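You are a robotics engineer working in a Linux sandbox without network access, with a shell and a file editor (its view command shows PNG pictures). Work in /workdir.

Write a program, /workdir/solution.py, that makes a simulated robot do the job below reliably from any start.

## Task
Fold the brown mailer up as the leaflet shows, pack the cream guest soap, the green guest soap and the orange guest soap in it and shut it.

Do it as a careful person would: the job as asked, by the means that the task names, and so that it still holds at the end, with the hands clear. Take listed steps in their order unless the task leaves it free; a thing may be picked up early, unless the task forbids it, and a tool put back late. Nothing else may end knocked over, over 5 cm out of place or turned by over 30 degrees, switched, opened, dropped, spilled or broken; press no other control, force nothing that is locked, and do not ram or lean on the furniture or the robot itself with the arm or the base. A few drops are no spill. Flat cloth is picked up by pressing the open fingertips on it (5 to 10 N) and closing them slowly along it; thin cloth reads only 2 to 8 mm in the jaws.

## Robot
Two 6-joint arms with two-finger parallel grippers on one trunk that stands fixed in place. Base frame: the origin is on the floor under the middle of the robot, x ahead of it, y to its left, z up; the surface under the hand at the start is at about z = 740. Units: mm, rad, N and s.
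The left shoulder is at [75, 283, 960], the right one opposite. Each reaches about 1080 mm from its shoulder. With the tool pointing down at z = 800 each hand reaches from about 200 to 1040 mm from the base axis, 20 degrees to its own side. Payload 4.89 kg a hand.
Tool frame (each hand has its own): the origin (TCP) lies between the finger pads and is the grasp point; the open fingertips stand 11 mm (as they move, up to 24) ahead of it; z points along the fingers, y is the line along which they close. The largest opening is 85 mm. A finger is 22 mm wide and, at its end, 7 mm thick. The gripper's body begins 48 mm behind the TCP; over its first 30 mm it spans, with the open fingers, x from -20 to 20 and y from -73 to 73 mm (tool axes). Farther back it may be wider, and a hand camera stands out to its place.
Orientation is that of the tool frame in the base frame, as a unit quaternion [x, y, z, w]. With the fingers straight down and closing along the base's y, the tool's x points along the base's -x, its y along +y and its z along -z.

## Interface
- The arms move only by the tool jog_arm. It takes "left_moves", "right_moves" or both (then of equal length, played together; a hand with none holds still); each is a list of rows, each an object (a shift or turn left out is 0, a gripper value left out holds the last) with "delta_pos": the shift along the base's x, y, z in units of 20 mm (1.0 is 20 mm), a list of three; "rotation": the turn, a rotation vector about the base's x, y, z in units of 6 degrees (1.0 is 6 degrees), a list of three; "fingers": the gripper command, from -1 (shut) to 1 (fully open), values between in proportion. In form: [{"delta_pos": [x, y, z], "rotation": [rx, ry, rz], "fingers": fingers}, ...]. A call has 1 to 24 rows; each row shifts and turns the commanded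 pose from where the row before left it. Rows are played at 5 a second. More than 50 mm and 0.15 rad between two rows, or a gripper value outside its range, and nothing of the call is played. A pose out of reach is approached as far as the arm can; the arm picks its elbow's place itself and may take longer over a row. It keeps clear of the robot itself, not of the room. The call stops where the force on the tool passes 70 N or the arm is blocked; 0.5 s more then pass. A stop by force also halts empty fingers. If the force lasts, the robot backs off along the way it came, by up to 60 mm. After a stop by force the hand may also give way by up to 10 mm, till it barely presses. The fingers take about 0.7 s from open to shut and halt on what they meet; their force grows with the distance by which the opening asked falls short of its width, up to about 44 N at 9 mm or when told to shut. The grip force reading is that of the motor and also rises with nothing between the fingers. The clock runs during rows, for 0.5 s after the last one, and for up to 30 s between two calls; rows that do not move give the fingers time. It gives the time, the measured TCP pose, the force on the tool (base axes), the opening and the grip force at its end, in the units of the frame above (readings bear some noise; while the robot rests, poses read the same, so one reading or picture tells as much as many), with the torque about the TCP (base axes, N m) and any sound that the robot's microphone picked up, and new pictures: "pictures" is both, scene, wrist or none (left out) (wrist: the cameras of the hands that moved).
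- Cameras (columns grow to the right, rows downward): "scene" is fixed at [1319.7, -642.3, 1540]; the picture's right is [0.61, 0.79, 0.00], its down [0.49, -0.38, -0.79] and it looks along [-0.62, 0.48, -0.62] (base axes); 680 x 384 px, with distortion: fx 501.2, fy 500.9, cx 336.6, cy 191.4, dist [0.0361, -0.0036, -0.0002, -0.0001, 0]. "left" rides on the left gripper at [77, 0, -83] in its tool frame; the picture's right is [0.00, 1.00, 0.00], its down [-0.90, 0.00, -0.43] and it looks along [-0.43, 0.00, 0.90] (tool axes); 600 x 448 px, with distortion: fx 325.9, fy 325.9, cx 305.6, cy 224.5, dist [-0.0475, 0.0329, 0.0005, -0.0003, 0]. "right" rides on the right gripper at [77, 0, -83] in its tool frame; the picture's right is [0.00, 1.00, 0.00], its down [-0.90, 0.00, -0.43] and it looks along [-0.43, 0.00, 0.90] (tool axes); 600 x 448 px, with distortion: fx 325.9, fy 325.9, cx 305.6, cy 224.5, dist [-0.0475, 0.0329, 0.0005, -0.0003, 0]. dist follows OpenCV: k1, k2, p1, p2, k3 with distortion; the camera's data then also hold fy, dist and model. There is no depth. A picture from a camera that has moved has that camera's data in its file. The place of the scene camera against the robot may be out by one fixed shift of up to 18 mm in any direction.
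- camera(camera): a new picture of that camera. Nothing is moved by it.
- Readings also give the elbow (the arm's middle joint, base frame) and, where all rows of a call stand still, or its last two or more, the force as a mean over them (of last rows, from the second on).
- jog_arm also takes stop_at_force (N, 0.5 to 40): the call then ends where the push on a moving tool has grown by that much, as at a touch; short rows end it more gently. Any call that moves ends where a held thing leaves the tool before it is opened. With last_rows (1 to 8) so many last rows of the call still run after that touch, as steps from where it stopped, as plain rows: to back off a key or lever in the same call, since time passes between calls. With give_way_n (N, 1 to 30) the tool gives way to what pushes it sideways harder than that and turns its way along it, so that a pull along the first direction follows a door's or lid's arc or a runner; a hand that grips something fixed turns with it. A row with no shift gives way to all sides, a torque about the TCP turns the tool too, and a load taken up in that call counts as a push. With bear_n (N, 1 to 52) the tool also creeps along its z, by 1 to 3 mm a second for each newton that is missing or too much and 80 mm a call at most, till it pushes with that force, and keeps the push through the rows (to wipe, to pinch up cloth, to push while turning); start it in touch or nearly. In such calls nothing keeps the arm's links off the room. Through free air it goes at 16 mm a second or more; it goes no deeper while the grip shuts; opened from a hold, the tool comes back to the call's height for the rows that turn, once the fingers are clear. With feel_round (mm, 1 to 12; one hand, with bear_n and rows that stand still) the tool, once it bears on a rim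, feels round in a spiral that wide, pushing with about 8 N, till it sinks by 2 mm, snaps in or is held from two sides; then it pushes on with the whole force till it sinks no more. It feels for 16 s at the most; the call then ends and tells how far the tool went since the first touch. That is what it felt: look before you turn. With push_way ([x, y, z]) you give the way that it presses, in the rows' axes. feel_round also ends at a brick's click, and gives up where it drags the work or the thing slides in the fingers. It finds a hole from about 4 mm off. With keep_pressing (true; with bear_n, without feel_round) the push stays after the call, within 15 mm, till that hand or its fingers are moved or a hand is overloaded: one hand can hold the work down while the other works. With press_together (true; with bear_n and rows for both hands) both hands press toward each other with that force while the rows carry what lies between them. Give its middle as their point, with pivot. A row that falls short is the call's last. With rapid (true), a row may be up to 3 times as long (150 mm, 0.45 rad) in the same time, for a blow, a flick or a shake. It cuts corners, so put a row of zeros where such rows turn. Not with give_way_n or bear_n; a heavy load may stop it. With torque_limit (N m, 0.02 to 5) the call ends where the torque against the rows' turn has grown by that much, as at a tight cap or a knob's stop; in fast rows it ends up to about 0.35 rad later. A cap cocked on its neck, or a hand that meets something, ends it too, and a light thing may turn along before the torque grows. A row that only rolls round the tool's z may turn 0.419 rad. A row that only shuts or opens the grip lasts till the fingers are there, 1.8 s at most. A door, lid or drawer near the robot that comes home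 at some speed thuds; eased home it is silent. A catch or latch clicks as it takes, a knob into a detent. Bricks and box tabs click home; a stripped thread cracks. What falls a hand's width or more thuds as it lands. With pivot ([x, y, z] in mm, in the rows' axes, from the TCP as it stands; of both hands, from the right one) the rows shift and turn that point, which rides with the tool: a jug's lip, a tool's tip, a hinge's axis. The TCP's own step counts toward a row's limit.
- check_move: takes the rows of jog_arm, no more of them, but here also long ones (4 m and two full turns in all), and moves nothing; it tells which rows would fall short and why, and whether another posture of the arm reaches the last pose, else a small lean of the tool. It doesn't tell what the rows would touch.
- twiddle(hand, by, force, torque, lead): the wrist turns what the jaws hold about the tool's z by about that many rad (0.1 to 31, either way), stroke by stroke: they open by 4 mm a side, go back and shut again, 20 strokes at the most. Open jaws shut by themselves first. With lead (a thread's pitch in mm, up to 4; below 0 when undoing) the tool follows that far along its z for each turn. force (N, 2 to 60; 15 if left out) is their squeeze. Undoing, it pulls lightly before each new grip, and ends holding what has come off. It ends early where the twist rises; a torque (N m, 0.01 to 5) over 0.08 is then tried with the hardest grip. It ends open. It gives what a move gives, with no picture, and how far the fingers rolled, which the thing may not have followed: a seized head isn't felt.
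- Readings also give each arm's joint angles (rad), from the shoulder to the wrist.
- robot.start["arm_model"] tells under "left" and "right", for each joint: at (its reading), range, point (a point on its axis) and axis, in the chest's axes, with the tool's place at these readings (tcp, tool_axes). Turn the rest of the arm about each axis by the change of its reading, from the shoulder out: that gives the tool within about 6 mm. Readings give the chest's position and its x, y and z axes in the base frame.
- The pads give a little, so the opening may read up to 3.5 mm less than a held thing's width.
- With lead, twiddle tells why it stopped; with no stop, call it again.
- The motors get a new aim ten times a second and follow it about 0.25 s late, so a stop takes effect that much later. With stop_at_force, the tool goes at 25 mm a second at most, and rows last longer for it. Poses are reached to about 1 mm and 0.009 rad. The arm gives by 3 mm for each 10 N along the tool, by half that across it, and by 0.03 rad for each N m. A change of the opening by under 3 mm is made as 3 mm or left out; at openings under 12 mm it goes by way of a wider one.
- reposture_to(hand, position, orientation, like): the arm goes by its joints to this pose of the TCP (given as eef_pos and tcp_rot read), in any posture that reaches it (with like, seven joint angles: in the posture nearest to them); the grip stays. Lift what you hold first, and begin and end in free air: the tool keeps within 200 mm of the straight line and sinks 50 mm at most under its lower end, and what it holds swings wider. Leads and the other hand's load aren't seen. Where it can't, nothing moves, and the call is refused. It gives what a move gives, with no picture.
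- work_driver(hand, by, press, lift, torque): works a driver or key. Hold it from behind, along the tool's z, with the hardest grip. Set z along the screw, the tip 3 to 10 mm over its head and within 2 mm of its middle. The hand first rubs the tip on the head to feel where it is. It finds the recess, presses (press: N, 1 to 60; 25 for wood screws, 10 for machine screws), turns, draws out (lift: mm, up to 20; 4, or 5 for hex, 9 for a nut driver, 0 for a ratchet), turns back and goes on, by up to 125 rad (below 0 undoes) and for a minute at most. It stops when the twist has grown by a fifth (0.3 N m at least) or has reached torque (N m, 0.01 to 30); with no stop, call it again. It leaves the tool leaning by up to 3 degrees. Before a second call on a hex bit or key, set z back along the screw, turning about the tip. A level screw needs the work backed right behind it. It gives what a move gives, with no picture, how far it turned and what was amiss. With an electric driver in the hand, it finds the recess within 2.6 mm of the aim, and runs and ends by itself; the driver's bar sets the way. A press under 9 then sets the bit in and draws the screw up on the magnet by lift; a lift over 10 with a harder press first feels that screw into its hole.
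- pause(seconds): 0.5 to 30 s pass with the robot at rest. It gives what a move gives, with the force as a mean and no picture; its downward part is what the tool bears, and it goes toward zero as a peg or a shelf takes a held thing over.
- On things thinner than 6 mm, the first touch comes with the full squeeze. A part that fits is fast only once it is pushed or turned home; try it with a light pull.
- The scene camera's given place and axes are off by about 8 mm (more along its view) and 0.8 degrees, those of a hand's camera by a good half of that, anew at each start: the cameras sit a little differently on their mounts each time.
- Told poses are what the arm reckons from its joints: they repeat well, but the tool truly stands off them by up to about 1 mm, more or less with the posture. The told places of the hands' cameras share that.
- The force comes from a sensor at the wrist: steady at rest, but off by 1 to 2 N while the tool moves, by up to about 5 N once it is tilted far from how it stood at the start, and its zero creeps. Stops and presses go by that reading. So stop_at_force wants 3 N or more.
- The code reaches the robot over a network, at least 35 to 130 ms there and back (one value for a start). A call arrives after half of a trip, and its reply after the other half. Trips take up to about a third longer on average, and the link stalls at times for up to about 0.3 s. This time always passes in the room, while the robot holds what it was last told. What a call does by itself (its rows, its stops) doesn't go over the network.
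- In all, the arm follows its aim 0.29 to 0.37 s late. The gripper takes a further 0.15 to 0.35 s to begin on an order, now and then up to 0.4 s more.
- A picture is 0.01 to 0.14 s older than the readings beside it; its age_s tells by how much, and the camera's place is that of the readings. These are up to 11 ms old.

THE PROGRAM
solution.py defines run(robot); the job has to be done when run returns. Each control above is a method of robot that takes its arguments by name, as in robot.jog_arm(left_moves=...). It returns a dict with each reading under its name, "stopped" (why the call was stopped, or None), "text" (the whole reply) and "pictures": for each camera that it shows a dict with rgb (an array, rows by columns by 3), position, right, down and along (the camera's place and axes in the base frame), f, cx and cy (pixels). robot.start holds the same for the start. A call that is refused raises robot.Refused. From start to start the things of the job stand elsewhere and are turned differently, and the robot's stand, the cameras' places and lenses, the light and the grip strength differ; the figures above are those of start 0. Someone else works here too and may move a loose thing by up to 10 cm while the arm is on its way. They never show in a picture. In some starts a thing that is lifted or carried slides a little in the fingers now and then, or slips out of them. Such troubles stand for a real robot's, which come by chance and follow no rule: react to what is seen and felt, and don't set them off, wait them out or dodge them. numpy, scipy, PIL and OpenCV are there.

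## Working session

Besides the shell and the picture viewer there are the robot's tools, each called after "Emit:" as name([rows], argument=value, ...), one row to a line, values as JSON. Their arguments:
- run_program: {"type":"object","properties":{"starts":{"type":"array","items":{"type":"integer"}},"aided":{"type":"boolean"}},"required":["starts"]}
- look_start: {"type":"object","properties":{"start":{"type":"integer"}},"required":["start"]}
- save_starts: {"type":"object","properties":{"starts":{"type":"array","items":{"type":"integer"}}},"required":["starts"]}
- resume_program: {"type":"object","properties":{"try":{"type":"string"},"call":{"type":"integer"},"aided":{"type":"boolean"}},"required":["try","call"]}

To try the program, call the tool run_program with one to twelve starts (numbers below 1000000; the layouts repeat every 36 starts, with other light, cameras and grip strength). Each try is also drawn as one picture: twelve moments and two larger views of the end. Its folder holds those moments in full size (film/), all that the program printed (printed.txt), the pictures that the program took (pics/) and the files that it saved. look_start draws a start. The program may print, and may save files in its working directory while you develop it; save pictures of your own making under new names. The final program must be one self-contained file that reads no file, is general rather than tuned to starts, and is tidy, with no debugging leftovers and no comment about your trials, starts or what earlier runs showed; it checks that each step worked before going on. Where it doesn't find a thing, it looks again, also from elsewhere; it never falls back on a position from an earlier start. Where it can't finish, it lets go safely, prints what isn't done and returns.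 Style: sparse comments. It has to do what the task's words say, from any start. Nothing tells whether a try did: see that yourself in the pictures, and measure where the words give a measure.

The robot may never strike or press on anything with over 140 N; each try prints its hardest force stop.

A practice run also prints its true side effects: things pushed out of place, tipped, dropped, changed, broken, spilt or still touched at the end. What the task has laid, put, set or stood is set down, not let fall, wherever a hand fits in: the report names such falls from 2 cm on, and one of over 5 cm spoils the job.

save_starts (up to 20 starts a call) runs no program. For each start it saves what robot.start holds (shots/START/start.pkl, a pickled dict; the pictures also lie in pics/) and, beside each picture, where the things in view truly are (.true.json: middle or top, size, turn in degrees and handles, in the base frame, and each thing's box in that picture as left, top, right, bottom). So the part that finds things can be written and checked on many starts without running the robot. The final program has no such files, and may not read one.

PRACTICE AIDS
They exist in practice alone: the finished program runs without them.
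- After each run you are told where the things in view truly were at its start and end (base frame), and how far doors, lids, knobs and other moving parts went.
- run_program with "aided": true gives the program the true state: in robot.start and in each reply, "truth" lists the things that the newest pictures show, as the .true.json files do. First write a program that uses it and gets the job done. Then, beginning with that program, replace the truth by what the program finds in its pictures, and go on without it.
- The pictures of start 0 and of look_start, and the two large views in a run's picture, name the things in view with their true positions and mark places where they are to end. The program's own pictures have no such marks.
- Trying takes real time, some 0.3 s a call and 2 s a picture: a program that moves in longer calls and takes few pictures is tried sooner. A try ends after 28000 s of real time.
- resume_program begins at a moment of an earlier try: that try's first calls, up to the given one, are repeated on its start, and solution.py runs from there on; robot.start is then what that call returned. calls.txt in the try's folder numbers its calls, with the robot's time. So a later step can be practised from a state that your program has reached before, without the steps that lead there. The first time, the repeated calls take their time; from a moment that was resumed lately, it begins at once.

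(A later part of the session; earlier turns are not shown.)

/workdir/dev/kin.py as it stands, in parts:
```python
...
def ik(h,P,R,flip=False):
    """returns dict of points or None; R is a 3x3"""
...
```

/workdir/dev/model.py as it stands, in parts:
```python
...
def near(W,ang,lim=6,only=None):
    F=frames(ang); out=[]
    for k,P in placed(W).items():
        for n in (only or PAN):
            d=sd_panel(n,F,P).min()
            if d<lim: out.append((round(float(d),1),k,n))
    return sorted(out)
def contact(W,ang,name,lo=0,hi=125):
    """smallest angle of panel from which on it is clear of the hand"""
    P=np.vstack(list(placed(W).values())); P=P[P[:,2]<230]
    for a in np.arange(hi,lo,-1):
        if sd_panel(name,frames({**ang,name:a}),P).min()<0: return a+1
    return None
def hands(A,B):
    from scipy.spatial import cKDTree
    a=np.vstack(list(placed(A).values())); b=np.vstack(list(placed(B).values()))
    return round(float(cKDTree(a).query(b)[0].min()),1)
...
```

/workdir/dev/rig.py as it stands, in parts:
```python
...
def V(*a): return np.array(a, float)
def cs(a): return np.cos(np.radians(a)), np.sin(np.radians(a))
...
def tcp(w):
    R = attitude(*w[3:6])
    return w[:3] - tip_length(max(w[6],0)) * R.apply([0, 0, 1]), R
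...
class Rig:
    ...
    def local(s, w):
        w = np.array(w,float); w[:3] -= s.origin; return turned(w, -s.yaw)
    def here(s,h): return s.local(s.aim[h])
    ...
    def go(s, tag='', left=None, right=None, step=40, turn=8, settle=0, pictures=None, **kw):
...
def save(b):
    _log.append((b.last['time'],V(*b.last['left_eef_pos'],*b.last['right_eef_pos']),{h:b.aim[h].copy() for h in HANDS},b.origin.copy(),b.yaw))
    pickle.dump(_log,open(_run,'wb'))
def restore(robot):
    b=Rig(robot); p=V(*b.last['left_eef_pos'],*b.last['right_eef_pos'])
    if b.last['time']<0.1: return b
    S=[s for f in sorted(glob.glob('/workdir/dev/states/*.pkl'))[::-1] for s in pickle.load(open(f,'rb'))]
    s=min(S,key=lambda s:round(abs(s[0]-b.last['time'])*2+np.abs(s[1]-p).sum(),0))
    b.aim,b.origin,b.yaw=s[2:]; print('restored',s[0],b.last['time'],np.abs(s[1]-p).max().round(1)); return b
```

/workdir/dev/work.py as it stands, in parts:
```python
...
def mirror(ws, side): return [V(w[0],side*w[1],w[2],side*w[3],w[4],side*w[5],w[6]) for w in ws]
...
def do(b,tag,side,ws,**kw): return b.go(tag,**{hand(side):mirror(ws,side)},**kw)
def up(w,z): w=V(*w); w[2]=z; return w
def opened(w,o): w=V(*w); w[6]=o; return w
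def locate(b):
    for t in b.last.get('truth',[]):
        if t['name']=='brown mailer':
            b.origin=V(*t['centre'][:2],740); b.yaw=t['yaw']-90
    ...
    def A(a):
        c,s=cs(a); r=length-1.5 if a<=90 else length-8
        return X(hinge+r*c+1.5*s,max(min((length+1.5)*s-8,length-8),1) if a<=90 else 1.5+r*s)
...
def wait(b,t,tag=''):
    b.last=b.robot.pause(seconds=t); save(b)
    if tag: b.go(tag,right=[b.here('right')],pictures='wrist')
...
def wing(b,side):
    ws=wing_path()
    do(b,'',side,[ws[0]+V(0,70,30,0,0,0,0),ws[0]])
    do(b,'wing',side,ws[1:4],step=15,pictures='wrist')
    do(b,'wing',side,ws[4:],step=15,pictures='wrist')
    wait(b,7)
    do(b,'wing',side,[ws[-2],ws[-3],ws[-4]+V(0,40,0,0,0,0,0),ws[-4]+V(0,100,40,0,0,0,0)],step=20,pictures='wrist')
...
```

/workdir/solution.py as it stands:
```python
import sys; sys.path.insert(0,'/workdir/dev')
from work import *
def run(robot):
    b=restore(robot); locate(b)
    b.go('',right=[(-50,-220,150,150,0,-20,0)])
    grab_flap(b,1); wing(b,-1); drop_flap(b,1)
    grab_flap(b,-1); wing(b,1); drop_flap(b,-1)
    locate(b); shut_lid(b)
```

View /workdir/runs/037_start33/film.png

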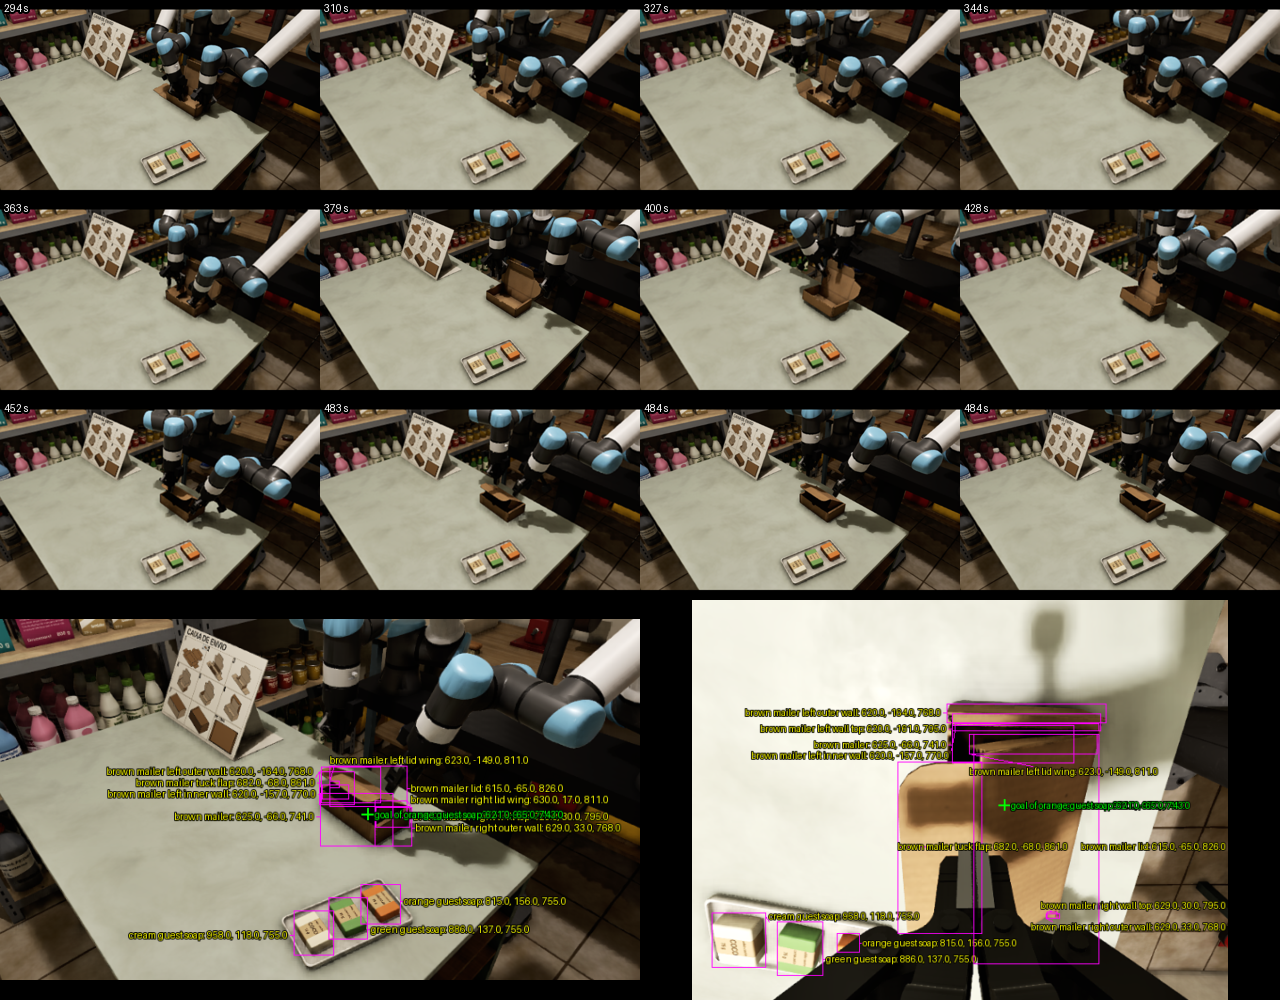

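```bash
cd /workdir; ls v | tail -40; ls runs/036_start33/pics | tail; cat runs/036_start33/solution.py
```

```text
all.png
l.png
leaf.png
left.png
m.png
model.png
right.png
scene.png
192_right.json
192_right.png
194_right.json
194_right.png
194_scene.json
194_scene.png
195_left.json
195_left.png
195_scene.json
195_scene.png
import sys; sys.path.insert(0,'/workdir/dev')
from work import *
def run(robot):
    b=restore(robot)
    b.go('',left=[jaws(75,114,110)])
    b.go('',right=[up(b.here('right'),110),(0,-230,110,90,0,0,0)])
    hold_inside(b,1); lift_side(b,-1); roll_side(b,-1)
    b.go('',left=[up(b.here('left'),110),(0,200,150,-90,0,0,0)],pictures='both')
```

```bash
cd /workdir; cat >> dev/work.py <<'EOF'

TOP=V(0,102,55,-90,0,20,76)
def hold_top(b,side,via=()):
    do(b,'',side,[*via,TOP+V(0,30,50,0,0,0,0),TOP+V(0,0,12,0,0,0,0)])
    do(b,'hold',side,[TOP+V(0,0,-16,0,0,0,0)],step=8,settle=1)
def off_top(b,side):
    do(b,'',side,[TOP+V(0,0,12,0,0,0,0),TOP+V(0,60,70,0,0,0,0)])
def wing_path():
    out=[]
    for a,r,off,lx,ly in [(-15,30,18,0,32),(20,30,13,0,32),(50,30,13,8,30),(80,30,13,15,25),(110,30,13,20,20),(135,30,13,24,16),(156,30,12,26,14)]:
        c,s=cs(a); out.append(V(-55+r*s-off*c,87+r*c+off*s,92,-150,lx,ly,0))
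    return out
def tuck_path(f0=25):
    out=[]
    for psi,f,d,lean in [(90,f0-12,46.5,0),(90,f0+10,46.5,0),(90,50,46.5,0),(88,65,46.5,0),(84,80,46.5,0),(72,88,37,5),(58,94,37,10),(45,100,37,15),(34,106,37,20),(26,108,37,20),(19,106,37,20)]:
        c,s=cs(psi); cf,sf=cs(psi-f); cl,sl=cs(lean)
        x,z=-55.6+109*c+d*cf-1.5*sf,54.5+109*s+d*sf+1.5*cf
        k=11 if d<46 else 1.5
        out.append(V(x+k*cl,0,z-k*sl,0,lean,0,0))
    return out
EOF
cat > /tmp/t.py <<'EOF'
import sys; sys.path.insert(0,'/workdir/dev')
from work import *
import model as M
base=dict(front=88,back=91,flap=25,feL=90,feR=90,beL=90,beR=90,outL=90,outR=90,topL=80,topR=80,inL=99,inR=99)
for w in wing_path():
    a=M.contact(w,base,'wingL',-30,179)
    print(w, a, M.near(w,{**base,'wingL':a or 0},8,only=[k for k in M.PAN if k!='wingL']), M.hands(w,mirror([TOP],-1)[0]))
print(M.near(TOP,base,10), M.near(TOP,{**base,'wingL':95,'lid':45,'flap':100},10))
for w in tuck_path(): print(w, M.hands(w,TOP))
EOF
python3 /tmp/t.py
```

```text
[ -80.2  111.3   92.  -150.     0.    32.     0. ] 4 [] 203.2
[ -57.   119.6   92.  -150.     0.    32.     0. ] 26 [] 207.9
[ -40.4  116.2   92.  -150.     8.    30.     0. ] 50 [] 203.5
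[ -27.7  105.    92.  -150.    15.    25.     0. ] 78 [] 187.2
[ -22.4   89.    92.  -150.    20.    20.     0. ] 109 [] 162.9
[ -24.6   75.    92.  -150.    24.    16.     0. ] 133 [] 142.1
[ -31.8   64.5   92.  -150.    26.    14.     0. ] 156 [] 127.5
[(-1.0, 'coup-', 'wingL'), (-0.9, 'back-', 'wingL'), (0.4, 'pad+', 'topL'), (0.4, 'pad-', 'topL'), (1.6, 'pad+', 'outL'), (1.6, 'pad-', 'outL'), (2.6, 'pad+', 'inL'), (2.6, 'pad-', 'inL'), (3.3, 'link-', 'wingL'), (4.5, 'pad+', 'feL'), (5.0, 'pad-', 'beL'), (7.9, 'pad-', 'wingL'), (8.5, 'back+', 'topL'), (8.5, 'back-', 'topL'), (9.3, 'back+', 'outL'), (9.3, 'back-', 'outL'), (9.9, 'back-', 'lid')] [(0.4, 'pad+', 'topL'), (0.4, 'pad-', 'topL'), (1.6, 'pad+', 'outL'), (1.6, 'pad-', 'outL'), (2.6, 'pad+', 'inL'), (2.6, 'pad-', 'inL'), (3.7, 'pad-', 'wingL'), (4.5, 'pad+', 'feL'), (5.0, 'pad-', 'beL'), (5.6, 'pad-', 'lid'), (6.1, 'back-', 'wingL'), (7.4, 'back-', 'lid'), (8.5, 'back+', 'topL'), (8.5, 'back-', 'topL'), (9.3, 'back+', 'outL'), (9.3, 'back-', 'outL')]
[-45.1   0.  209.1   0.    0.    0.    0. ] 79.3
[-28.7   0.  202.5   0.    0.    0.    0. ] 74.1
[-19.4   0.  194.5   0.    0.    0.    0. ] 70.3
[ -8.1   0.  183.    0.    0.    0.    0. ] 66.0
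[  3.6   0.  167.6   0.    0.    0.    0. ] 60.9
[ 25.    0.  148.4   0.    5.    0.    0. ] 56.4
[ 43.8   0.  124.5   0.   10.    0.    0. ] 60.8
[54.6  0.  99.3  0.  15.   0.   0. ] 63.7
[58.  0. 77.  0. 20.  0.  0.] 60.8
[59.3  0.  62.1  0.  20.   0.   0. ] 55.9
[61.2  0.  49.4  0.  20.   0.   0. ] 51.8
```

```bash
cd /workdir; sed -i 's/^TOP=V(0,102,55,-90,0,20,76)/TOP=V(8,102,55,-90,0,20,46)/' dev/work.py; cat >> dev/work.py <<'EOF'
def tuck(b):
    ws=tuck_path()
    b.go('',right=[up(b.here('right'),240),(-60,-100,240,0,0,0,0),ws[0]+V(0,0,15,0,0,0,0)],pictures='wrist')
    b.go('flap',right=ws[0:3],step=10,pictures='wrist')
    b.go('flap',right=ws[3:5],step=10,pictures='wrist')
    b.go('lid',right=ws[5:8],step=12,pictures='wrist')
    b.go('lid',right=ws[8:10],step=8,pictures='wrist')
    b.go('lid',right=ws[10:],step=5,pictures='both')
    w=b.here('right')
    b.go('off',right=[w+V(25,0,0,0,0,0,0),(75,0,125,0,0,0,0)],pictures='wrist')
    b.go('press',right=[(35,0,120,0,0,0,0),(35,0,66,0,0,0,0)],step=12,pictures='wrist')
    b.go('press',right=[(35,0,50,0,0,0,0)],step=4,settle=2,pictures='wrist')
    wait(b,8)
    b.go('off',right=[(35,0,150,0,0,0,0)],pictures='wrist')
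    off_top(b,1)
    wait(b,10); b.go('end',right=[(75,-20,170,0,0,0,0)],pictures='both')
EOF
cat > solution.py <<'EOF'
import sys; sys.path.insert(0,'/workdir/dev')
from work import *
def run(robot):
    b=restore(robot); locate(b); print(b.here('left'),b.here('right'))
    hold_top(b,1,[(0,170,130,-90,0,20,46)])
    hold_top(b,-1,[(0,170,130,-90,0,20,46)])
    off_top(b,-1); b.go('',right=[(-50,-220,150,150,0,-20,0)],pictures='wrist'); locate(b)
    wing(b,-1)
    hold_top(b,-1,[(0,170,130,-90,0,20,46)]); off_top(b,1); b.go('',left=[(-50,220,150,-150,0,20,0)])
    wing(b,1)
    hold_top(b,1,[(0,170,130,-90,0,20,46)]); off_top(b,-1); b.go('',right=[(0,-170,150,90,0,0,0)],pictures='both'); locate(b)
    tuck(b)
EOF
```

```text
(no output)
```

Emit:
resume_program(try="036_start33", call=149, aided=true)

```text
start 33: the program ran to its end; ended at 496 s after 42 calls; force stops 0; side effects: none; picture: runs/038_start33/film.png
truly, at the start (base frame, mm): brown mailer middle [892.0, -267.0, 741.0], turned 89.0 degrees; cream guest soap middle [958.0, 118.0, 755.0], turned 77.0 degrees; brown mailer inside top [888.0, -267.0, 743.0], turned 89.0 degrees; green guest soap middle [886.0, 137.0, 755.0], turned 72.0 degrees; orange guest soap middle [815.0, 156.0, 755.0], turned 76.0 degrees; brown mailer tuck flap middle [650.0, -264.0, 741.0], turned to -0.0 degrees (shut 90.0, open 0.0); brown mailer lid middle [728.0, -265.0, 741.0], turned to -0.0 degrees (shut 90.0, open 0.0); brown mailer left lid wing middle [725.0, -372.0, 741.0], turned to 0.0 degrees (shut 90.0, open 0.0); guest soap tray middle [886.0, 137.0, 746.0], turned 75.0 degrees; brown mailer right lid wing middle [728.0, -159.0, 741.0], turned to 0.0 degrees (shut 90.0, open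 0.0); brown mailer back wall middle [809.0, -266.0, 741.0], turned to -0.0 degrees (shut 90.0, open 0.0); brown mailer left back ear middle [809.0, -386.0, 741.0], turned to 0.0 degrees (shut 90.0, open 0.0); brown mailer right back ear middle [812.0, -147.0, 741.0], turned to 0.0 degrees (shut 90.0, open 0.0)
truly, at the end (base frame, mm): brown mailer middle [577.0, -65.0, 741.0], turned 88.0 degrees; cream guest soap middle [958.0, 118.0, 755.0], turned 77.0 degrees; brown mailer inside top [573.0, -64.0, 743.0], turned 88.0 degrees; green guest soap middle [886.0, 137.0, 755.0], turned 72.0 degrees; orange guest soap middle [815.0, 156.0, 755.0], turned 76.0 degrees; brown mailer right wall top middle [580.0, 31.0, 795.0], turned to 81.2 degrees (shut 90.0, open 0.0); brown mailer right outer wall middle [580.0, 34.0, 768.0], turned to 89.5 degrees (shut 90.0, open 0.0); brown mailer right lid wing middle [579.0, 23.0, 773.0], turned to 88.8 degrees (shut 90.0, open 0.0); brown mailer right inner wall middle [579.0, 27.0, 770.0], turned to 97.9 degrees (shut 90.0, open 0.0); brown mailer lid middle [576.0, -65.0, 792.0], turned to 91.2 degrees (shut 90.0, open 0.0); brown mailer front wall middle [634.0, -66.0, 768.0], turned to 89.2 degrees (shut 90.0, open 0.0); brown mailer tuck flap middle [631.0, -66.0, 767.0], turned to 88.4 degrees (shut 90.0, open 0.0); brown mailer left wall top middle [574.0, -160.0, 795.0], turned to 81.3 degrees (shut 90.0, open 0.0); brown mailer left front ear middle [606.0, -161.0, 767.0], turned to 89.5 degrees (shut 90.0, open 0.0); brown mailer left lid wing middle [574.0, -152.0, 773.0], turned to 88.8 degrees (shut 90.0, open 0.0); brown mailer left inner wall middle [574.0, -156.0, 770.0], turned to 97.9 degrees (shut 90.0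, open 0.0)
truly, parts that move: brown mailer tuck flap turns from 90 (shut) to 0 (open) degrees: -0 at the start, -0 to 108.2 on the way, 88.4 at the end; brown mailer lid turns from 90 (shut) to 0 (open) degrees: -0 at the start, -2.3 to 91.2 on the way, 91.2 at the end; brown mailer left lid wing turns from 90 (shut) to 0 (open) degrees: 0 at the start, -0.8 to 140.8 on the way, 88.8 at the end; brown mailer right lid wing turns from 90 (shut) to 0 (open) degrees: 0 at the start, -9.1 to 148.8 on the way, 88.8 at the end; brown mailer back wall turns from 90 (shut) to 0 (open) degrees: -0 at the start, -0 to 91.4 on the way, 91.2 at the end; brown mailer left back ear turns from 90 (shut) to 0 (open) degrees: 0 at the start, 0 to 90.3 on the way, 90.3 at the end; brown mailer right back ear turns from 90 (shut) to 0 (open) degrees: 0 at the start, 0 to 91 on the way, 89.5 at the end; brown mailer left wall top turns from 90 (shut) to 0 (open) degrees: 74.5 at the start, 74.5 to 81.3 on the way, 81.3 at the end
restored 378.8 378.8 0.2
[ -1. 200. 150. -90.   0.   0.   0.] [ -1.  -94.5 110.  180.    0.    0.   39. ]
hold t=384 L(9.0,100.9,53.3) F(-7,1,36) w47.9  heard: click, click
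hold t=390 R(9.5,-101.9,52.2) F(-3,-1,30) w47.3  heard: click, click
  (slip stop, resuming)
    L.wall top=81 L.outer=90 L.inner=98 L.frontE=90 L.backE=90 front=89 back=89 flap=26 @578,-65,742,0
wing t=399 R(-28.5,-104.9,91.7) F(-2,-2,0) w0.0      R.wing=74 R.wall top=81 L.wing=-6 R.outer=90 R.inner=98 R.frontE=90 @577,-63,742,-2
wing t=401 R(-32.1,-64.5,91.7) F(1,-2,0) w0.0      R.wing=141 L.wing=-3 lid=-2 @577,-63,741,-2
wing t=411 R(-28.2,-204.7,132.4) F(-0,0,-0) w0.0      R.wing=82 @576,-63,741,-2
hold t=417 R(9.2,-101.1,53.0) F(-5,1,33) w47.9  
  (slip stop, resuming)
wing t=426 L(-27.5,105.7,91.9) F(-5,4,2) w0.0      L.wing=68 R.backE=90 @576,-64,742,-2
wing t=428 L(-30.3,64.7,92.0) F(-0,4,1) w0.0      L.wing=149 @576,-64,742,-2
wing t=439 L(-27.2,205.1,131.6) F(-2,1,0) w0.0      L.wing=87 @576,-64,741,-1
hold t=445 L(9.2,101.1,53.2) F(-7,1,34) w47.6  
  (slip stop, resuming)
     @576,-65,742,-1
     @576,-65,742,-2
flap t=457 R(-19.4,-1.6,196.1) F(0,-1,2) w0.0      flap=48 lid=1 @576,-65,742,-2
flap t=458 R(2.5,-1.2,169.3) F(1,-1,3) w0.0      flap=79 lid=6 @576,-65,742,-2
lid t=461 R(54.8,-1.1,101.2) F(2,-1,4) w0.0      flap=101 lid=42 R.wing=87 back=91 @576,-65,741,-2
lid t=462 R(60.4,-1.0,64.1) F(4,0,2) w0.0      flap=108 lid=61 @576,-64,741,-2
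lid t=464 R(61.2,-1.0,50.5) F(3,0,2) w0.0      lid=68 @576,-64,741,-2
off t=466 R(74.0,-0.1,125.0) F(0,0,-0) w0.0      flap=102 @576,-65,742,-2
press t=469 R(34.7,0.2,67.0) F(1,1,2) w0.0      L.wing=89 lid=83 flap=96 R.wing=89 @576,-65,741,-2
press t=471 R(34.4,0.1,52.5) F(-2,-1,5) w0.0      lid=91 flap=88 @576,-65,741,-2
off t=481 R(34.0,0.0,150.3) F(-0,0,-1) w0.0       @577,-65,742,-2
  (slip stop, resuming)
end t=496 R(73.4,-20.0,170.7) F(-0,0,-0) w0.0       @577,-65,741,-2
```

View /workdir/runs/038_start33/film.png

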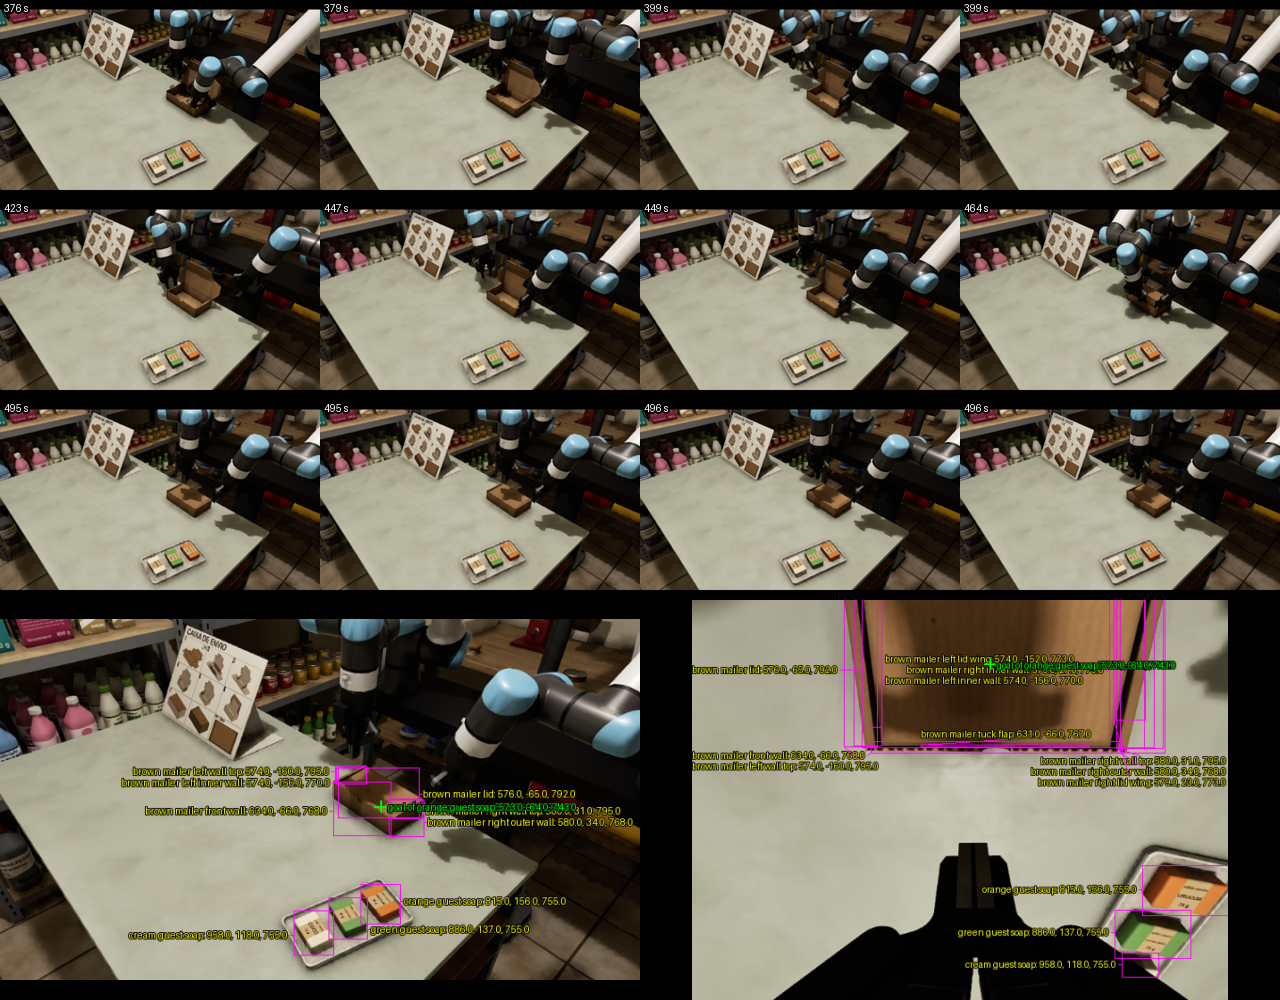

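```bash
cd /workdir
cat runs/038_start33/calls.txt | sed -n '148,195p' | awk '{printf "%s:%s:%s  ",$1,$2,$4}'; python3 - <<'EOF'
import json,glob
T=json.load(open('/workdir/shots/33/pics/000_scene.true.json'))
for f in sorted(glob.glob('/workdir/shots/*/pics/000_scene.true.json'),key=lambda s:int(s.split('/')[3])):
    T={t['name']:t for t in json.load(open(f))['things']}
    m=T['brown mailer']; tr=T.get('guest soap tray')
    print(f.split('/')[3],m['centre'][:2],m['yaw'],tr and (tr['centre'][:2],tr['yaw']),[ (n[0],)+tuple(int(v) for v in T[n]['centre'][:2])+(int(T[n]['yaw']),) for n in T if n.endswith('guest soap')])
EOF
```

```text
148:376.4:jog_arm  149:378.8:jog_arm  150:381.2:jog_arm  151:383.5:jog_arm  152:387.7:jog_arm  153:390.4:jog_arm  154:392.2:jog_arm  155:393.3:jog_arm  156:395.7:jog_arm  157:397.2:jog_arm  158:399.2:jog_arm  159:400.9:jog_arm  160:408.5:pause  161:411.1:jog_arm  162:414.4:jog_arm  163:416.8:jog_arm  164:418.7:jog_arm  165:419.8:jog_arm  166:423.1:jog_arm  167:424.6:jog_arm  168:426.5:jog_arm  169:428.3:jog_arm  170:435.9:pause  171:439.3:jog_arm  172:442.7:jog_arm  173:445.0:jog_arm  174:446.7:jog_arm  175:447.9:jog_arm  176:449.4:jog_arm  177:454.6:jog_arm  178:456.6:jog_arm  179:458.1:jog_arm  180:460.7:jog_arm  181:462.4:jog_arm  182:463.8:jog_arm  183:466.4:jog_arm  184:469.0:jog_arm  185:470.9:jog_arm  186:479.5:pause  187:480.9:jog_arm  188:482.1:jog_arm  189:484.1:jog_arm  190:494.7:pause  191:495.8:jog_arm  0 [790.0, -60.0] 90.0 ([651.0, 279.0], 98.0) [('c', 724, 289, 100), ('g', 651, 279, 95), ('o', 578, 268, 99)]
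1 [740.0, -60.0] 90.0 None [('c', 869, 247, 45), ('g', 819, 301, 40), ('o', 769, 355, 44)]
2 [890.0, -160.0] 90.0 ([818.0, 230.0], -28.0) [('c', 783, 165, -26), ('g', 818, 230, -31), ('o', 852, 296, -27)]
3 [790.0, -60.0] 90.0 ([805.0, 295.0], 120.0) [('c', 869, 333, 122), ('g', 805, 295, 117), ('o', 741, 258, 121)]
4 [840.0, -260.0] 90.0 None [('c', 813, 47, -34), ('g', 856, 107, -39), ('o', 899, 168, -35)]
5 [740.0, -60.0] 90.0 ([685.0, 317.0], -3.0) [('c', 680, 243, -1), ('g', 685, 317, -6), ('o', 689, 391, -2)]
6 [790.0, -210.0] 90.0 ([867.0, 184.0], 37.0) [('c', 911, 125, 39), ('g', 867, 184, 34), ('o', 823, 243, 38)]
7 [790.0, -110.0] 90.0 ([675.0, 277.0], 137.0) [('c', 725, 332, 139), ('g', 675, 277, 134), ('o', 624, 223, 138)]
8 [890.0, -210.0] 90.0 None [('c', 917, 259, -179), ('g', 915, 185, 176), ('o', 914, 111, 180)]
9 [740.0, -110.0] 90.0 ([814.0, 261.0], 20.0) [('c', 840, 192, 22), ('g', 814, 261, 17), ('o', 788, 330, 21)]
10 [740.0, -110.0] 90.0 ([631.0, 292.0], 147.0) [('c', 672, 354, 149), ('g', 631, 292, 144), ('o', 591, 230, 148)]
11 [790.0, -160.0] 90.0 None [('c', 751, 158, -75), ('g', 824, 174, -80), ('o', 896, 191, -76)]
12 [840.0, -260.0] 90.0 ([804.0, 106.0], -89.0) [('c', 730, 105, -87), ('g', 804, 106, -92), ('o', 878, 107, -88)]
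13 [740.0, -110.0] 90.0 ([762.0, 291.0], -134.0) [('c', 709, 342, -132), ('g', 762, 291, -137), ('o', 815, 239, -133)]
14 [790.0, -210.0] 90.0 ([658.0, 135.0], -29.0) [('c', 622, 70, -27), ('g', 658, 135, -32), ('o', 694, 200, -28)]
15 [840.0, -110.0] 90.0 ([929.0, 255.0], -96.0) [('c', 855, 263, -94), ('g', 929, 255, -99), ('o', 1003, 247, -95)]
16 [790.0, -210.0] 90.0 None [('c', 847, 78, 72), ('g', 778, 104, 67), ('o', 708, 129, 71)]
17 [790.0, -210.0] 90.0 ([673.0, 165.0], 140.0) [('c', 720, 221, 142), ('g', 673, 165, 137), ('o', 625, 108, 141)]
18 [790.0, -210.0] 90.0 ([765.0, 164.0], -79.0) [('c', 692, 150, -77), ('g', 765, 164, -82), ('o', 837, 178, -78)]
19 [840.0, -110.0] 90.0 ([897.0, 280.0], 163.0) [('c', 918, 351, 165), ('g', 897, 280, 160), ('o', 875, 209, 164)]
20 [890.0, -210.0] 90.0 ([781.0, 173.0], -64.0) [('c', 715, 141, -62), ('g', 781, 173, -67), ('o', 848, 206, -63)]
21 [790.0, -110.0] 90.0 ([687.0, 295.0], 160.0) [('c', 712, 364, 162), ('g', 687, 295, 157), ('o', 661, 225, 161)]
22 [740.0, -60.0] 90.0 ([737.0, 319.0], -23.0) [('c', 708, 251, -21), ('g', 737, 319, -26), ('o', 766, 387, -22)]
23 [840.0, -110.0] 90.0 None [('c', 869, 274, -130), ('g', 924, 225, -135), ('o', 979, 175, -131)]
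24 [790.0, -110.0] 90.0 ([798.0, 289.0], -25.0) [('c', 766, 222, -23), ('g', 798, 289, -28), ('o', 829, 356, -24)]
25 [740.0, -110.0] 90.0 ([635.0, 272.0], -41.0) [('c', 586, 216, -39), ('g', 635, 272, -44), ('o', 683, 328, -40)]
26 [743.0, -217.0] 90.0 ([637.0, 161.0], -73.0) [('c', 567, 140, -71), ('g', 637, 161, -76), ('o', 708, 183, -72)]
27 [790.0, -60.0] 90.0 ([673.0, 301.0], -7.0) [('c', 664, 227, -5), ('g', 673, 301, -10), ('o', 682, 374, -6)]
28 [790.0, -260.0] 90.0 ([819.0, 144.0], -81.0) [('c', 746, 133, -79), ('g', 819, 144, -84), ('o', 892, 156, -80)]
29 [790.0, -60.0] 90.0 ([730.0, 270.0], -113.0) [('c', 661, 299, -111), ('g', 730, 270, -116), ('o', 798, 242, -112)]
30 [890.0, -210.0] 90.0 None [('c', 836, 92, -25), ('g', 869, 158, -30), ('o', 903, 224, -26)]
31 [840.0, -110.0] 90.0 ([728.0, 296.0], -141.0) [('c', 681, 353, -139), ('g', 728, 296, -144), ('o', 775, 239, -140)]
32 [840.0, -210.0] 90.0 ([765.0, 170.0], -72.0) [('c', 695, 147, -70), ('g', 765, 170, -75), ('o', 835, 194, -71)]
33 [892.0, -267.0] 89.0 ([886.0, 137.0], 75.0) [('c', 958, 118, 77), ('g', 886, 137, 72), ('o', 815, 156, 76)]
34 [890.0, -110.0] 90.0 ([916.0, 284.0], 23.0) [('c', 945, 216, 25), ('g', 916, 284, 20), ('o', 887, 352, 24)]
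35 [790.0, -60.0] 90.0 None [('c', 810, 281, -118), ('g', 874, 244, -123), ('o', 938, 207, -119)]
```

```bash
cd /workdir; python3 - <<'EOF'
import pickle,numpy as np
np.set_printoptions(precision=0,suppress=True,linewidth=170)
L=pickle.load(open('dev/layouts.pkl','rb'))
print(type(L)); 
for k in (list(L.items()) if isinstance(L,dict) else list(enumerate(L)))[:36]: print(k)
EOF
```

```text
<class 'dict'>
(0, {'m': array([790., -60.]), 'tray': array([651., 279.]), 'a': np.float64(1.710422666954443)})
(1, {'m': array([740., -60.]), 'tray': array([819., 301.]), 'a': np.float64(0.7469555733762603)})
(2, {'m': array([ 890., -160.]), 'tray': array([818., 230.]), 'a': np.float64(-0.4886921905584123)})
(3, {'m': array([790., -60.]), 'tray': array([805., 295.]), 'a': np.float64(2.0943951023931953)})
(4, {'m': array([ 840., -260.]), 'tray': array([856., 107.]), 'a': np.float64(-0.6218242878305897)})
(5, {'m': array([740., -60.]), 'tray': array([685., 317.]), 'a': np.float64(-0.05235987755982989)})
(6, {'m': array([ 790., -210.]), 'tray': array([867., 184.]), 'a': np.float64(0.6457718232379019)})
(7, {'m': array([ 790., -110.]), 'tray': array([675., 277.]), 'a': np.float64(2.3911010752322315)})
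(8, {'m': array([ 890., -210.]), 'tray': array([915., 185.]), 'a': np.float64(3.1145722044025286)})
(9, {'m': array([ 740., -110.]), 'tray': array([814., 261.]), 'a': np.float64(0.3490658503988659)})
(10, {'m': array([ 740., -110.]), 'tray': array([631., 292.]), 'a': np.float64(2.5656340004316642)})
(11, {'m': array([ 790., -160.]), 'tray': array([824., 174.]), 'a': np.float64(-1.3550301303878545)})
(12, {'m': array([ 840., -260.]), 'tray': array([804., 106.]), 'a': np.float64(-1.5533430342749532)})
(13, {'m': array([ 740., -110.]), 'tray': array([762., 291.]), 'a': np.float64(-2.3387411976724017)})
(14, {'m': array([ 790., -210.]), 'tray': array([658., 135.]), 'a': np.float64(-0.5061454830783556)})
(15, {'m': array([ 840., -110.]), 'tray': array([929., 255.]), 'a': np.float64(-1.6755160819145565)})
(16, {'m': array([ 790., -210.]), 'tray': array([778., 104.]), 'a': np.float64(1.2104383562701035)})
(17, {'m': array([ 790., -210.]), 'tray': array([673., 165.]), 'a': np.float64(2.443460952792061)})
(18, {'m': array([ 790., -210.]), 'tray': array([765., 164.]), 'a': np.float64(-1.3788101090755203)})
(19, {'m': array([ 840., -110.]), 'tray': array([897., 280.]), 'a': np.float64(2.8448866807507573)})
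(20, {'m': array([ 890., -210.]), 'tray': array([781., 173.]), 'a': np.float64(-1.117010721276371)})
(21, {'m': array([ 790., -110.]), 'tray': array([687., 295.]), 'a': np.float64(2.792526803190927)})
(22, {'m': array([740., -60.]), 'tray': array([737., 319.]), 'a': np.float64(-0.4014257279586958)})
(23, {'m': array([ 840., -110.]), 'tray': array([924., 225.]), 'a': np.float64(3.9846192444647155)})
(24, {'m': array([ 790., -110.]), 'tray': array([798., 289.]), 'a': np.float64(-0.4363323129985824)})
(25, {'m': array([ 740., -110.]), 'tray': array([635., 272.]), 'a': np.float64(-0.7155849933176751)})
(26, {'m': array([ 743., -217.]), 'tray': array([637., 161.]), 'a': np.float64(-1.2740903539558606)})
(27, {'m': array([790., -60.]), 'tray': array([673., 301.]), 'a': np.float64(-0.12217304763960307)})
(28, {'m': array([ 790., -260.]), 'tray': array([819., 144.]), 'a': np.float64(-1.413716694115407)})
(29, {'m': array([790., -60.]), 'tray': array([730., 270.]), 'a': np.float64(-1.9722220547535925)})
(30, {'m': array([ 890., -210.]), 'tray': array([869., 158.]), 'a': np.float64(-0.46364760900080615)})
(31, {'m': array([ 840., -110.]), 'tray': array([728., 296.]), 'a': np.float64(-2.4609142453120048)})
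(32, {'m': array([ 840., -210.]), 'tray': array([765., 170.]), 'a': np.float64(-1.2566370614359172)})
(33, {'m': array([ 892., -267.]), 'tray': array([886., 137.]), 'a': np.float64(1.3089969389957472)})
(34, {'m': array([ 890., -110.]), 'tray': array([916., 284.]), 'a': np.float64(0.4014257279586958)})
(35, {'m': array([790., -60.]), 'tray': array([874., 244.]), 'a': np.float64(4.188209351601777)})
```

```bash
cd /workdir; cat >> dev/work.py <<'EOF'
import kin
def pick_pose(p,yaw):
    head=np.degrees(np.arctan2(p[1]-420,p[0]-60))
    yaw=head+(yaw-head+90)%180-90
    cam=-V(*cs(yaw)); back=-V(*cs(head))
    for extra in range(0,40):
        lean=8*cam+extra*back
        w=V(p[0],p[1],p[2],yaw,*lean,62)
        P,R=tcp(w); A=kin.ik('left',P,R.as_matrix())
        if A['D']<803: break
    return w,float(lean@cam)
def soaps(b,T):
    T=sorted(T,key=lambda t:t['centre'][0])
    for t,y in zip(T,(-1,1,0)):
        depth=14 if y else 11
        w,tilt=pick_pose(V(*t['centre'][:2],766-depth+2),t['yaw']); w=b.local(w); print(w,tilt)
        b.go('',left=[up(b.here('left'),140),up(w,140),up(w,60)],pictures='wrist',turn=8)
        b.go('down',left=[w],step=15,settle=1)
        w[2]-=2
        b.go('grip',left=[opened(w,0)],settle=4,pictures='wrist')
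        P=lambda y,z,o=0:V(-2,y,z,-180,tilt,0,o)
        b.go('lift',left=[opened(up(w,60),0),opened(up(w,95),0)],pictures='wrist')
        b.go('carry',left=[P(150,95),P(37*y,95)],pictures='wrist')
        if y:
            b.go('set',left=[P(37*y,40),P(37*y,25-depth+1)],step=12,settle=1,pictures='wrist')
            b.go('open',left=[P(37*y,25-depth+1,52)],settle=3)
            b.go('push',left=[P(37*y,22,52),P(55*y,22,52)],step=6,settle=1,pictures='wrist')
            b.go('up',left=[P(50*y,22,52),P(50*y,100,52)],pictures='wrist')
        else:
            b.go('set',left=[P(0,45),P(0,26)],step=10,settle=1,pictures='wrist')
            b.go('open',left=[P(0,26,50)],settle=3)
            b.go('up',left=[P(0,100,50)],pictures='both')
        print([(t['name'][:2],b.local(V(*t['centre'],t['yaw'],0,0,0))[:4],t['tilt']) for t in b.last['truth'] if t['name'].endswith('soap')])
        b.go('',left=[P(150,140,62)])
EOF
cat > solution.py <<'EOF'
import sys,json; sys.path.insert(0,'/workdir/dev')
from work import *
def run(robot):
    b=restore(robot)
    b.go('',right=[(0,-200,150,90,0,0,0)],left=[(8,102,67,-90,0,20,46),(8,170,140,-90,0,20,46)],pictures='both'); locate(b)
    soaps(b,[t for t in json.load(open('/workdir/shots/33/pics/000_scene.true.json'))['things'] if t['name'].endswith('soap')])
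EOF
```

```text
(no output)
```

Emit:
resume_program(try="038_start33", call=156, aided=true)

```text
start 33: the program ran to its end; ended at 463 s after 32 calls; force stops 0; side effects: cream guest soap was let fall 4 cm into its place; picture: runs/039_start33/film.png
truly, at the start (base frame, mm): brown mailer middle [892.0, -267.0, 741.0], turned 89.0 degrees; cream guest soap middle [958.0, 118.0, 755.0], turned 77.0 degrees; brown mailer inside top [888.0, -267.0, 743.0], turned 89.0 degrees; green guest soap middle [886.0, 137.0, 755.0], turned 72.0 degrees; orange guest soap middle [815.0, 156.0, 755.0], turned 76.0 degrees; brown mailer tuck flap middle [650.0, -264.0, 741.0], turned to -0.0 degrees (shut 90.0, open 0.0); brown mailer lid middle [728.0, -265.0, 741.0], turned to -0.0 degrees (shut 90.0, open 0.0); brown mailer left lid wing middle [725.0, -372.0, 741.0], turned to 0.0 degrees (shut 90.0, open 0.0); guest soap tray middle [886.0, 137.0, 746.0], turned 75.0 degrees; brown mailer right lid wing middle [728.0, -159.0, 741.0], turned to 0.0 degrees (shut 90.0, open 0.0); brown mailer back wall middle [809.0, -266.0, 741.0], turned to -0.0 degrees (shut 90.0, open 0.0); brown mailer left back ear middle [809.0, -386.0, 741.0], turned to 0.0 degrees (shut 90.0, open 0.0); brown mailer right back ear middle [812.0, -147.0, 741.0], turned to 0.0 degrees (shut 90.0, open 0.0)
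truly, at the end (base frame, mm): brown mailer middle [577.0, -60.0, 741.0], turned 90.0 degrees; cream guest soap middle [962.0, 130.0, 755.0], turned 59.0 degrees; brown mailer inside top [573.0, -60.0, 743.0], turned 90.0 degrees; green guest soap middle [575.0, -10.0, 754.0], turned 0.0 degrees; orange guest soap middle [574.0, -119.0, 754.0], turned -5.0 degrees; brown mailer right lid wing middle [517.0, 46.0, 851.0], turned to -1.3 degrees (shut 90.0, open 0.0); brown mailer right wall top middle [577.0, 35.0, 795.0], turned to 80.8 degrees (shut 90.0, open 0.0); brown mailer left lid wing middle [519.0, -167.0, 851.0], turned to -0.8 degrees (shut 90.0, open 0.0); brown mailer right outer wall middle [577.0, 38.0, 768.0], turned to 89.5 degrees (shut 90.0, open 0.0); brown mailer right inner wall middle [577.0, 31.0, 770.0], turned to 98.3 degrees (shut 90.0, open 0.0); brown mailer right front ear middle [609.0, 35.0, 767.0], turned to 89.5 degrees (shut 90.0, open 0.0); brown mailer tuck flap middle [528.0, -60.0, 924.0], turned to 31.2 degrees (shut 90.0, open 0.0); brown mailer left wall top middle [578.0, -155.0, 795.0], turned to 81.1 degrees (shut 90.0, open 0.0); brown mailer lid middle [518.0, -60.0, 849.0], turned to -1.3 degrees (shut 90.0, open 0.0); brown mailer left outer wall middle [578.0, -159.0, 768.0], turned to 89.5 degrees (shut 90.0, open 0.0); brown mailer left inner wall middle [578.0, -152.0, 770.0], turned to 98.0 degrees (shut 90.0, open 0.0)
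truly, parts that move: brown mailer tuck flap turns from 90 (shut) to 0 (open) degrees: -0 at the start, -0 to 31.2 on the way, 31.2 at the end; brown mailer lid turns from 90 (shut) to 0 (open) degrees: -0 at the start, -1.5 to 0.4 on the way, -1.3 at the end; brown mailer left lid wing turns from 90 (shut) to 0 (open) degrees: 0 at the start, -0.8 to 0.2 on the way, -0.8 at the end; brown mailer right lid wing turns from 90 (shut) to 0 (open) degrees: 0 at the start, -1.4 to 0 on the way, -1.3 at the end; brown mailer back wall turns from 90 (shut) to 0 (open) degrees: -0 at the start, -0 to 89.4 on the way, 89.4 at the end; brown mailer left back ear turns from 90 (shut) to 0 (open) degrees: 0 at the start, 0 to 89.5 on the way, 89.5 at the end; brown mailer right back ear turns from 90 (shut) to 0 (open) degrees: 0 at the start, 0 to 89.5 on the way, 89.5 at the end; brown mailer left wall top turns from 90 (shut) to 0 (open) degrees: 74.5 at the start, 74.5 to 81.1 on the way, 81.1 at the end
restored 395.7 395.7 0.3
  (slip stop, resuming)
    L.wall top=81 L.outer=90 L.inner=98 R.wall top=81 R.outer=90 R.inner=98 R.backE=90 R.frontE=90 flap=26 @577,-65,741,0
[ 238.   221.    14.  -104.     1.9    7.8   62. ] 7.999999999999999
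    back=89 front=89 @577,-65,741,0
down t=405 L(237.7,221.1,13.5) F(-1,0,0) w61.9  
grip t=407 L(238.2,221.2,11.3) F(-1,-0,1) w45.9       @577,-65,741,0
lift t=409 L(238.0,221.2,94.6) F(-0,1,-1) w45.9       @577,-65,741,0
carry t=412 L(-2.4,-36.4,94.7) F(-1,1,-0) w45.9       @577,-65,741,0
set t=415 L(-2.2,-36.3,12.3) F(-0,1,-0) w45.9       @577,-65,741,0
open t=417 L(-1.8,-36.1,12.1) F(0,1,1) w52.1  
push t=419 L(-2.1,-54.0,21.9) F(-0,2,0) w52.1       @578,-69,741,0
up t=420 L(-2.1,-49.2,100.3) F(-0,1,0) w52.1       @578,-69,741,0
[('cr', array([381., 183.,  15.,  77.]), 0), ('gr', array([310., 202.,  15.,  72.]), 0), ('or', array([ -2., -51.,  14.,   0.]), 0)]
[ 309.   202.    14.  -108.     2.5    7.6   62. ] 8.0
     @578,-69,741,0
down t=427 L(308.0,202.1,13.6) F(0,1,2) w61.9  
grip t=429 L(308.6,202.0,11.8) F(-1,0,0) w45.9       @578,-69,741,0
lift t=431 L(308.3,202.3,94.7) F(-0,2,-0) w45.9      L.frontE=90 @578,-69,741,0
carry t=434 L(-2.9,37.4,95.1) F(-1,1,0) w45.9       @578,-69,741,0
set t=437 L(-2.7,37.3,11.8) F(-0,0,0) w45.9       @577,-68,741,0
open t=438 L(-2.8,36.7,12.8) F(0,1,3) w52.1  
push t=440 L(-2.7,55.4,21.8) F(0,-0,1) w52.1       @577,-60,741,0
up t=442 L(-3.6,50.0,100.3) F(-0,1,0) w52.1      flap=30 @577,-60,741,0
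[('cr', array([381., 183.,  15.,  77.]), 0), ('gr', array([-2., 52., 14.,  0.]), 0), ('or', array([ -2., -43.,  14.,   0.]), 0)]
[ 381.   183.    17.  -103.    -5.8   10.3   62. ] 8.778987489739514
     @577,-60,741,0
down t=448 L(379.5,182.9,17.4) F(-1,0,1) w61.9  
grip t=450 L(380.2,183.2,15.1) F(-0,0,0) w46.8       @577,-60,741,0
  (slip stop, resuming)
lift t=453 L(381.0,183.4,94.9) F(-0,0,0) w0.0 R(-0.1,-199.4,149.7) F(0,0,-0) w0.0       @577,-60,741,0
carry t=457 L(-2.6,0.1,94.6) F(-1,2,0) w0.0       @577,-60,741,0
set t=459 L(-2.5,0.1,25.6) F(-1,0,0) w0.0       @577,-60,741,0
open t=460 L(-1.9,-0.0,25.6) F(-0,1,0) w49.3  
up t=462 L(-2.6,0.7,99.4) F(-0,1,1) w49.3      flap=31 @577,-60,741,0
[('cr', array([385., 195.,  15.,  59.]), 0), ('gr', array([-2., 55., 14.,  0.]), 0), ('or', array([ -3., -54.,  14.,  -5.]), 0)]
```

```bash
cd /workdir
python3 - <<'EOF'
from PIL import Image
import json
S=[0,1,2,4,5,7,8,11,14,19,26,30]
im=Image.new('RGB',(1600,4*224+0))
for i,s in enumerate(S):
    x=(i%3)*533; y=(i//3)*224
    im.paste(Image.open(f'shots/{s}/pics/000_right.png').resize((266,199)),(x,y))
    im.paste(Image.open(f'shots/{s}/pics/000_left.png').resize((266,199)),(x+266,y))
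im.save('v/all.png')
import pickle,numpy as np
for s in range(0,36,3):
    d=pickle.load(open(f'shots/{s}/start.pkl','rb'))
    T={t['name']:t for t in json.load(open(f'shots/{s}/pics/000_scene.true.json'))['things']}
    print(s,d['left_eef_pos'],d['right_eef_pos'],T['brown mailer']['foot_top_z'],np.round(d['pictures']['scene']['position']),d['chest position'], round(d['pictures']['left']['f']))
print(d.keys(), d['pictures']['left'].keys())
EOF
```

```text
0 [632.2, 348.9, 1025.6] [626.5, -137.0, 1073.4] [740.0, 743.0] [1320. -642. 1540.] [-0.1, -0.1, 960.2] 326
3 [617.0, 339.6, 985.4] [540.1, -149.7, 1006.9] [740.0, 743.0] [1128. -662. 1683.] [0.0, -0.2, 959.9] 326
6 [592.2, 224.4, 1030.4] [575.2, -213.7, 1053.1] [740.0, 743.0] [1460.  540. 1834.] [-0.1, -0.1, 960.0] 326
9 [571.3, 294.4, 987.6] [668.3, -280.6, 1045.2] [740.0, 743.0] [1293.  452. 1522.] [0.0, 0.1, 960.0] 326
12 [633.3, 233.9, 1054.9] [566.3, -243.7, 1057.5] [740.0, 743.0] [1088. -999. 1623.] [-0.1, -0.0, 960.0] 326
15 [556.8, 333.7, 975.5] [531.9, -176.9, 1078.2] [740.0, 743.0] [ 1613. -1072.  2295.] [0.0, 0.0, 959.9] 326
18 [570.0, 224.7, 1049.6] [630.4, -218.3, 1069.2] [740.0, 743.0] [1288. -917. 1510.] [-0.1, 0.0, 959.9] 326
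21 [622.8, 313.7, 1011.1] [607.0, -162.3, 992.3] [740.0, 743.0] [1456.  633. 1813.] [-0.0, -0.0, 960.0] 326
24 [588.2, 374.8, 1011.9] [542.7, -140.2, 1053.1] [740.0, 743.0] [1332. -872. 1396.] [-0.2, 0.0, 960.0] 326
27 [593.4, 344.1, 983.4] [539.9, -150.3, 988.5] [740.0, 743.0] [1310.  566. 1384.] [0.0, 0.1, 959.9] 326
30 [619.0, 277.6, 992.5] [715.9, -354.9, 1009.0] [740.0, 743.0] [1302. -879. 1625.] [0.0, 0.0, 960.0] 326
33 [692.3, 311.9, 1032.6] [558.2, -287.7, 1071.8] [740.0, 743.0] [1322.  504. 1464.] [-0.0, -0.1, 960.0] 326
dict_keys(['stopped', 'text', 'time', 'left_eef_pos', 'left_tcp_rot', 'left_force', 'left_ft_torque', 'left_grip_width', 'left_gripper_force', 'left_joint angles', 'left_elbow', 'right_eef_pos', 'right_tcp_rot', 'right_force', 'right_ft_torque', 'right_grip_width', 'right_gripper_force', 'right_joint angles', 'right_elbow', 'chest position', 'chest axes', 'pictures', 'arm_model']) dict_keys(['position', 'right', 'down', 'along', 'f', 'cx', 'cy', 'fy', 'dist', 'model', 'age_s', 'rgb'])
```

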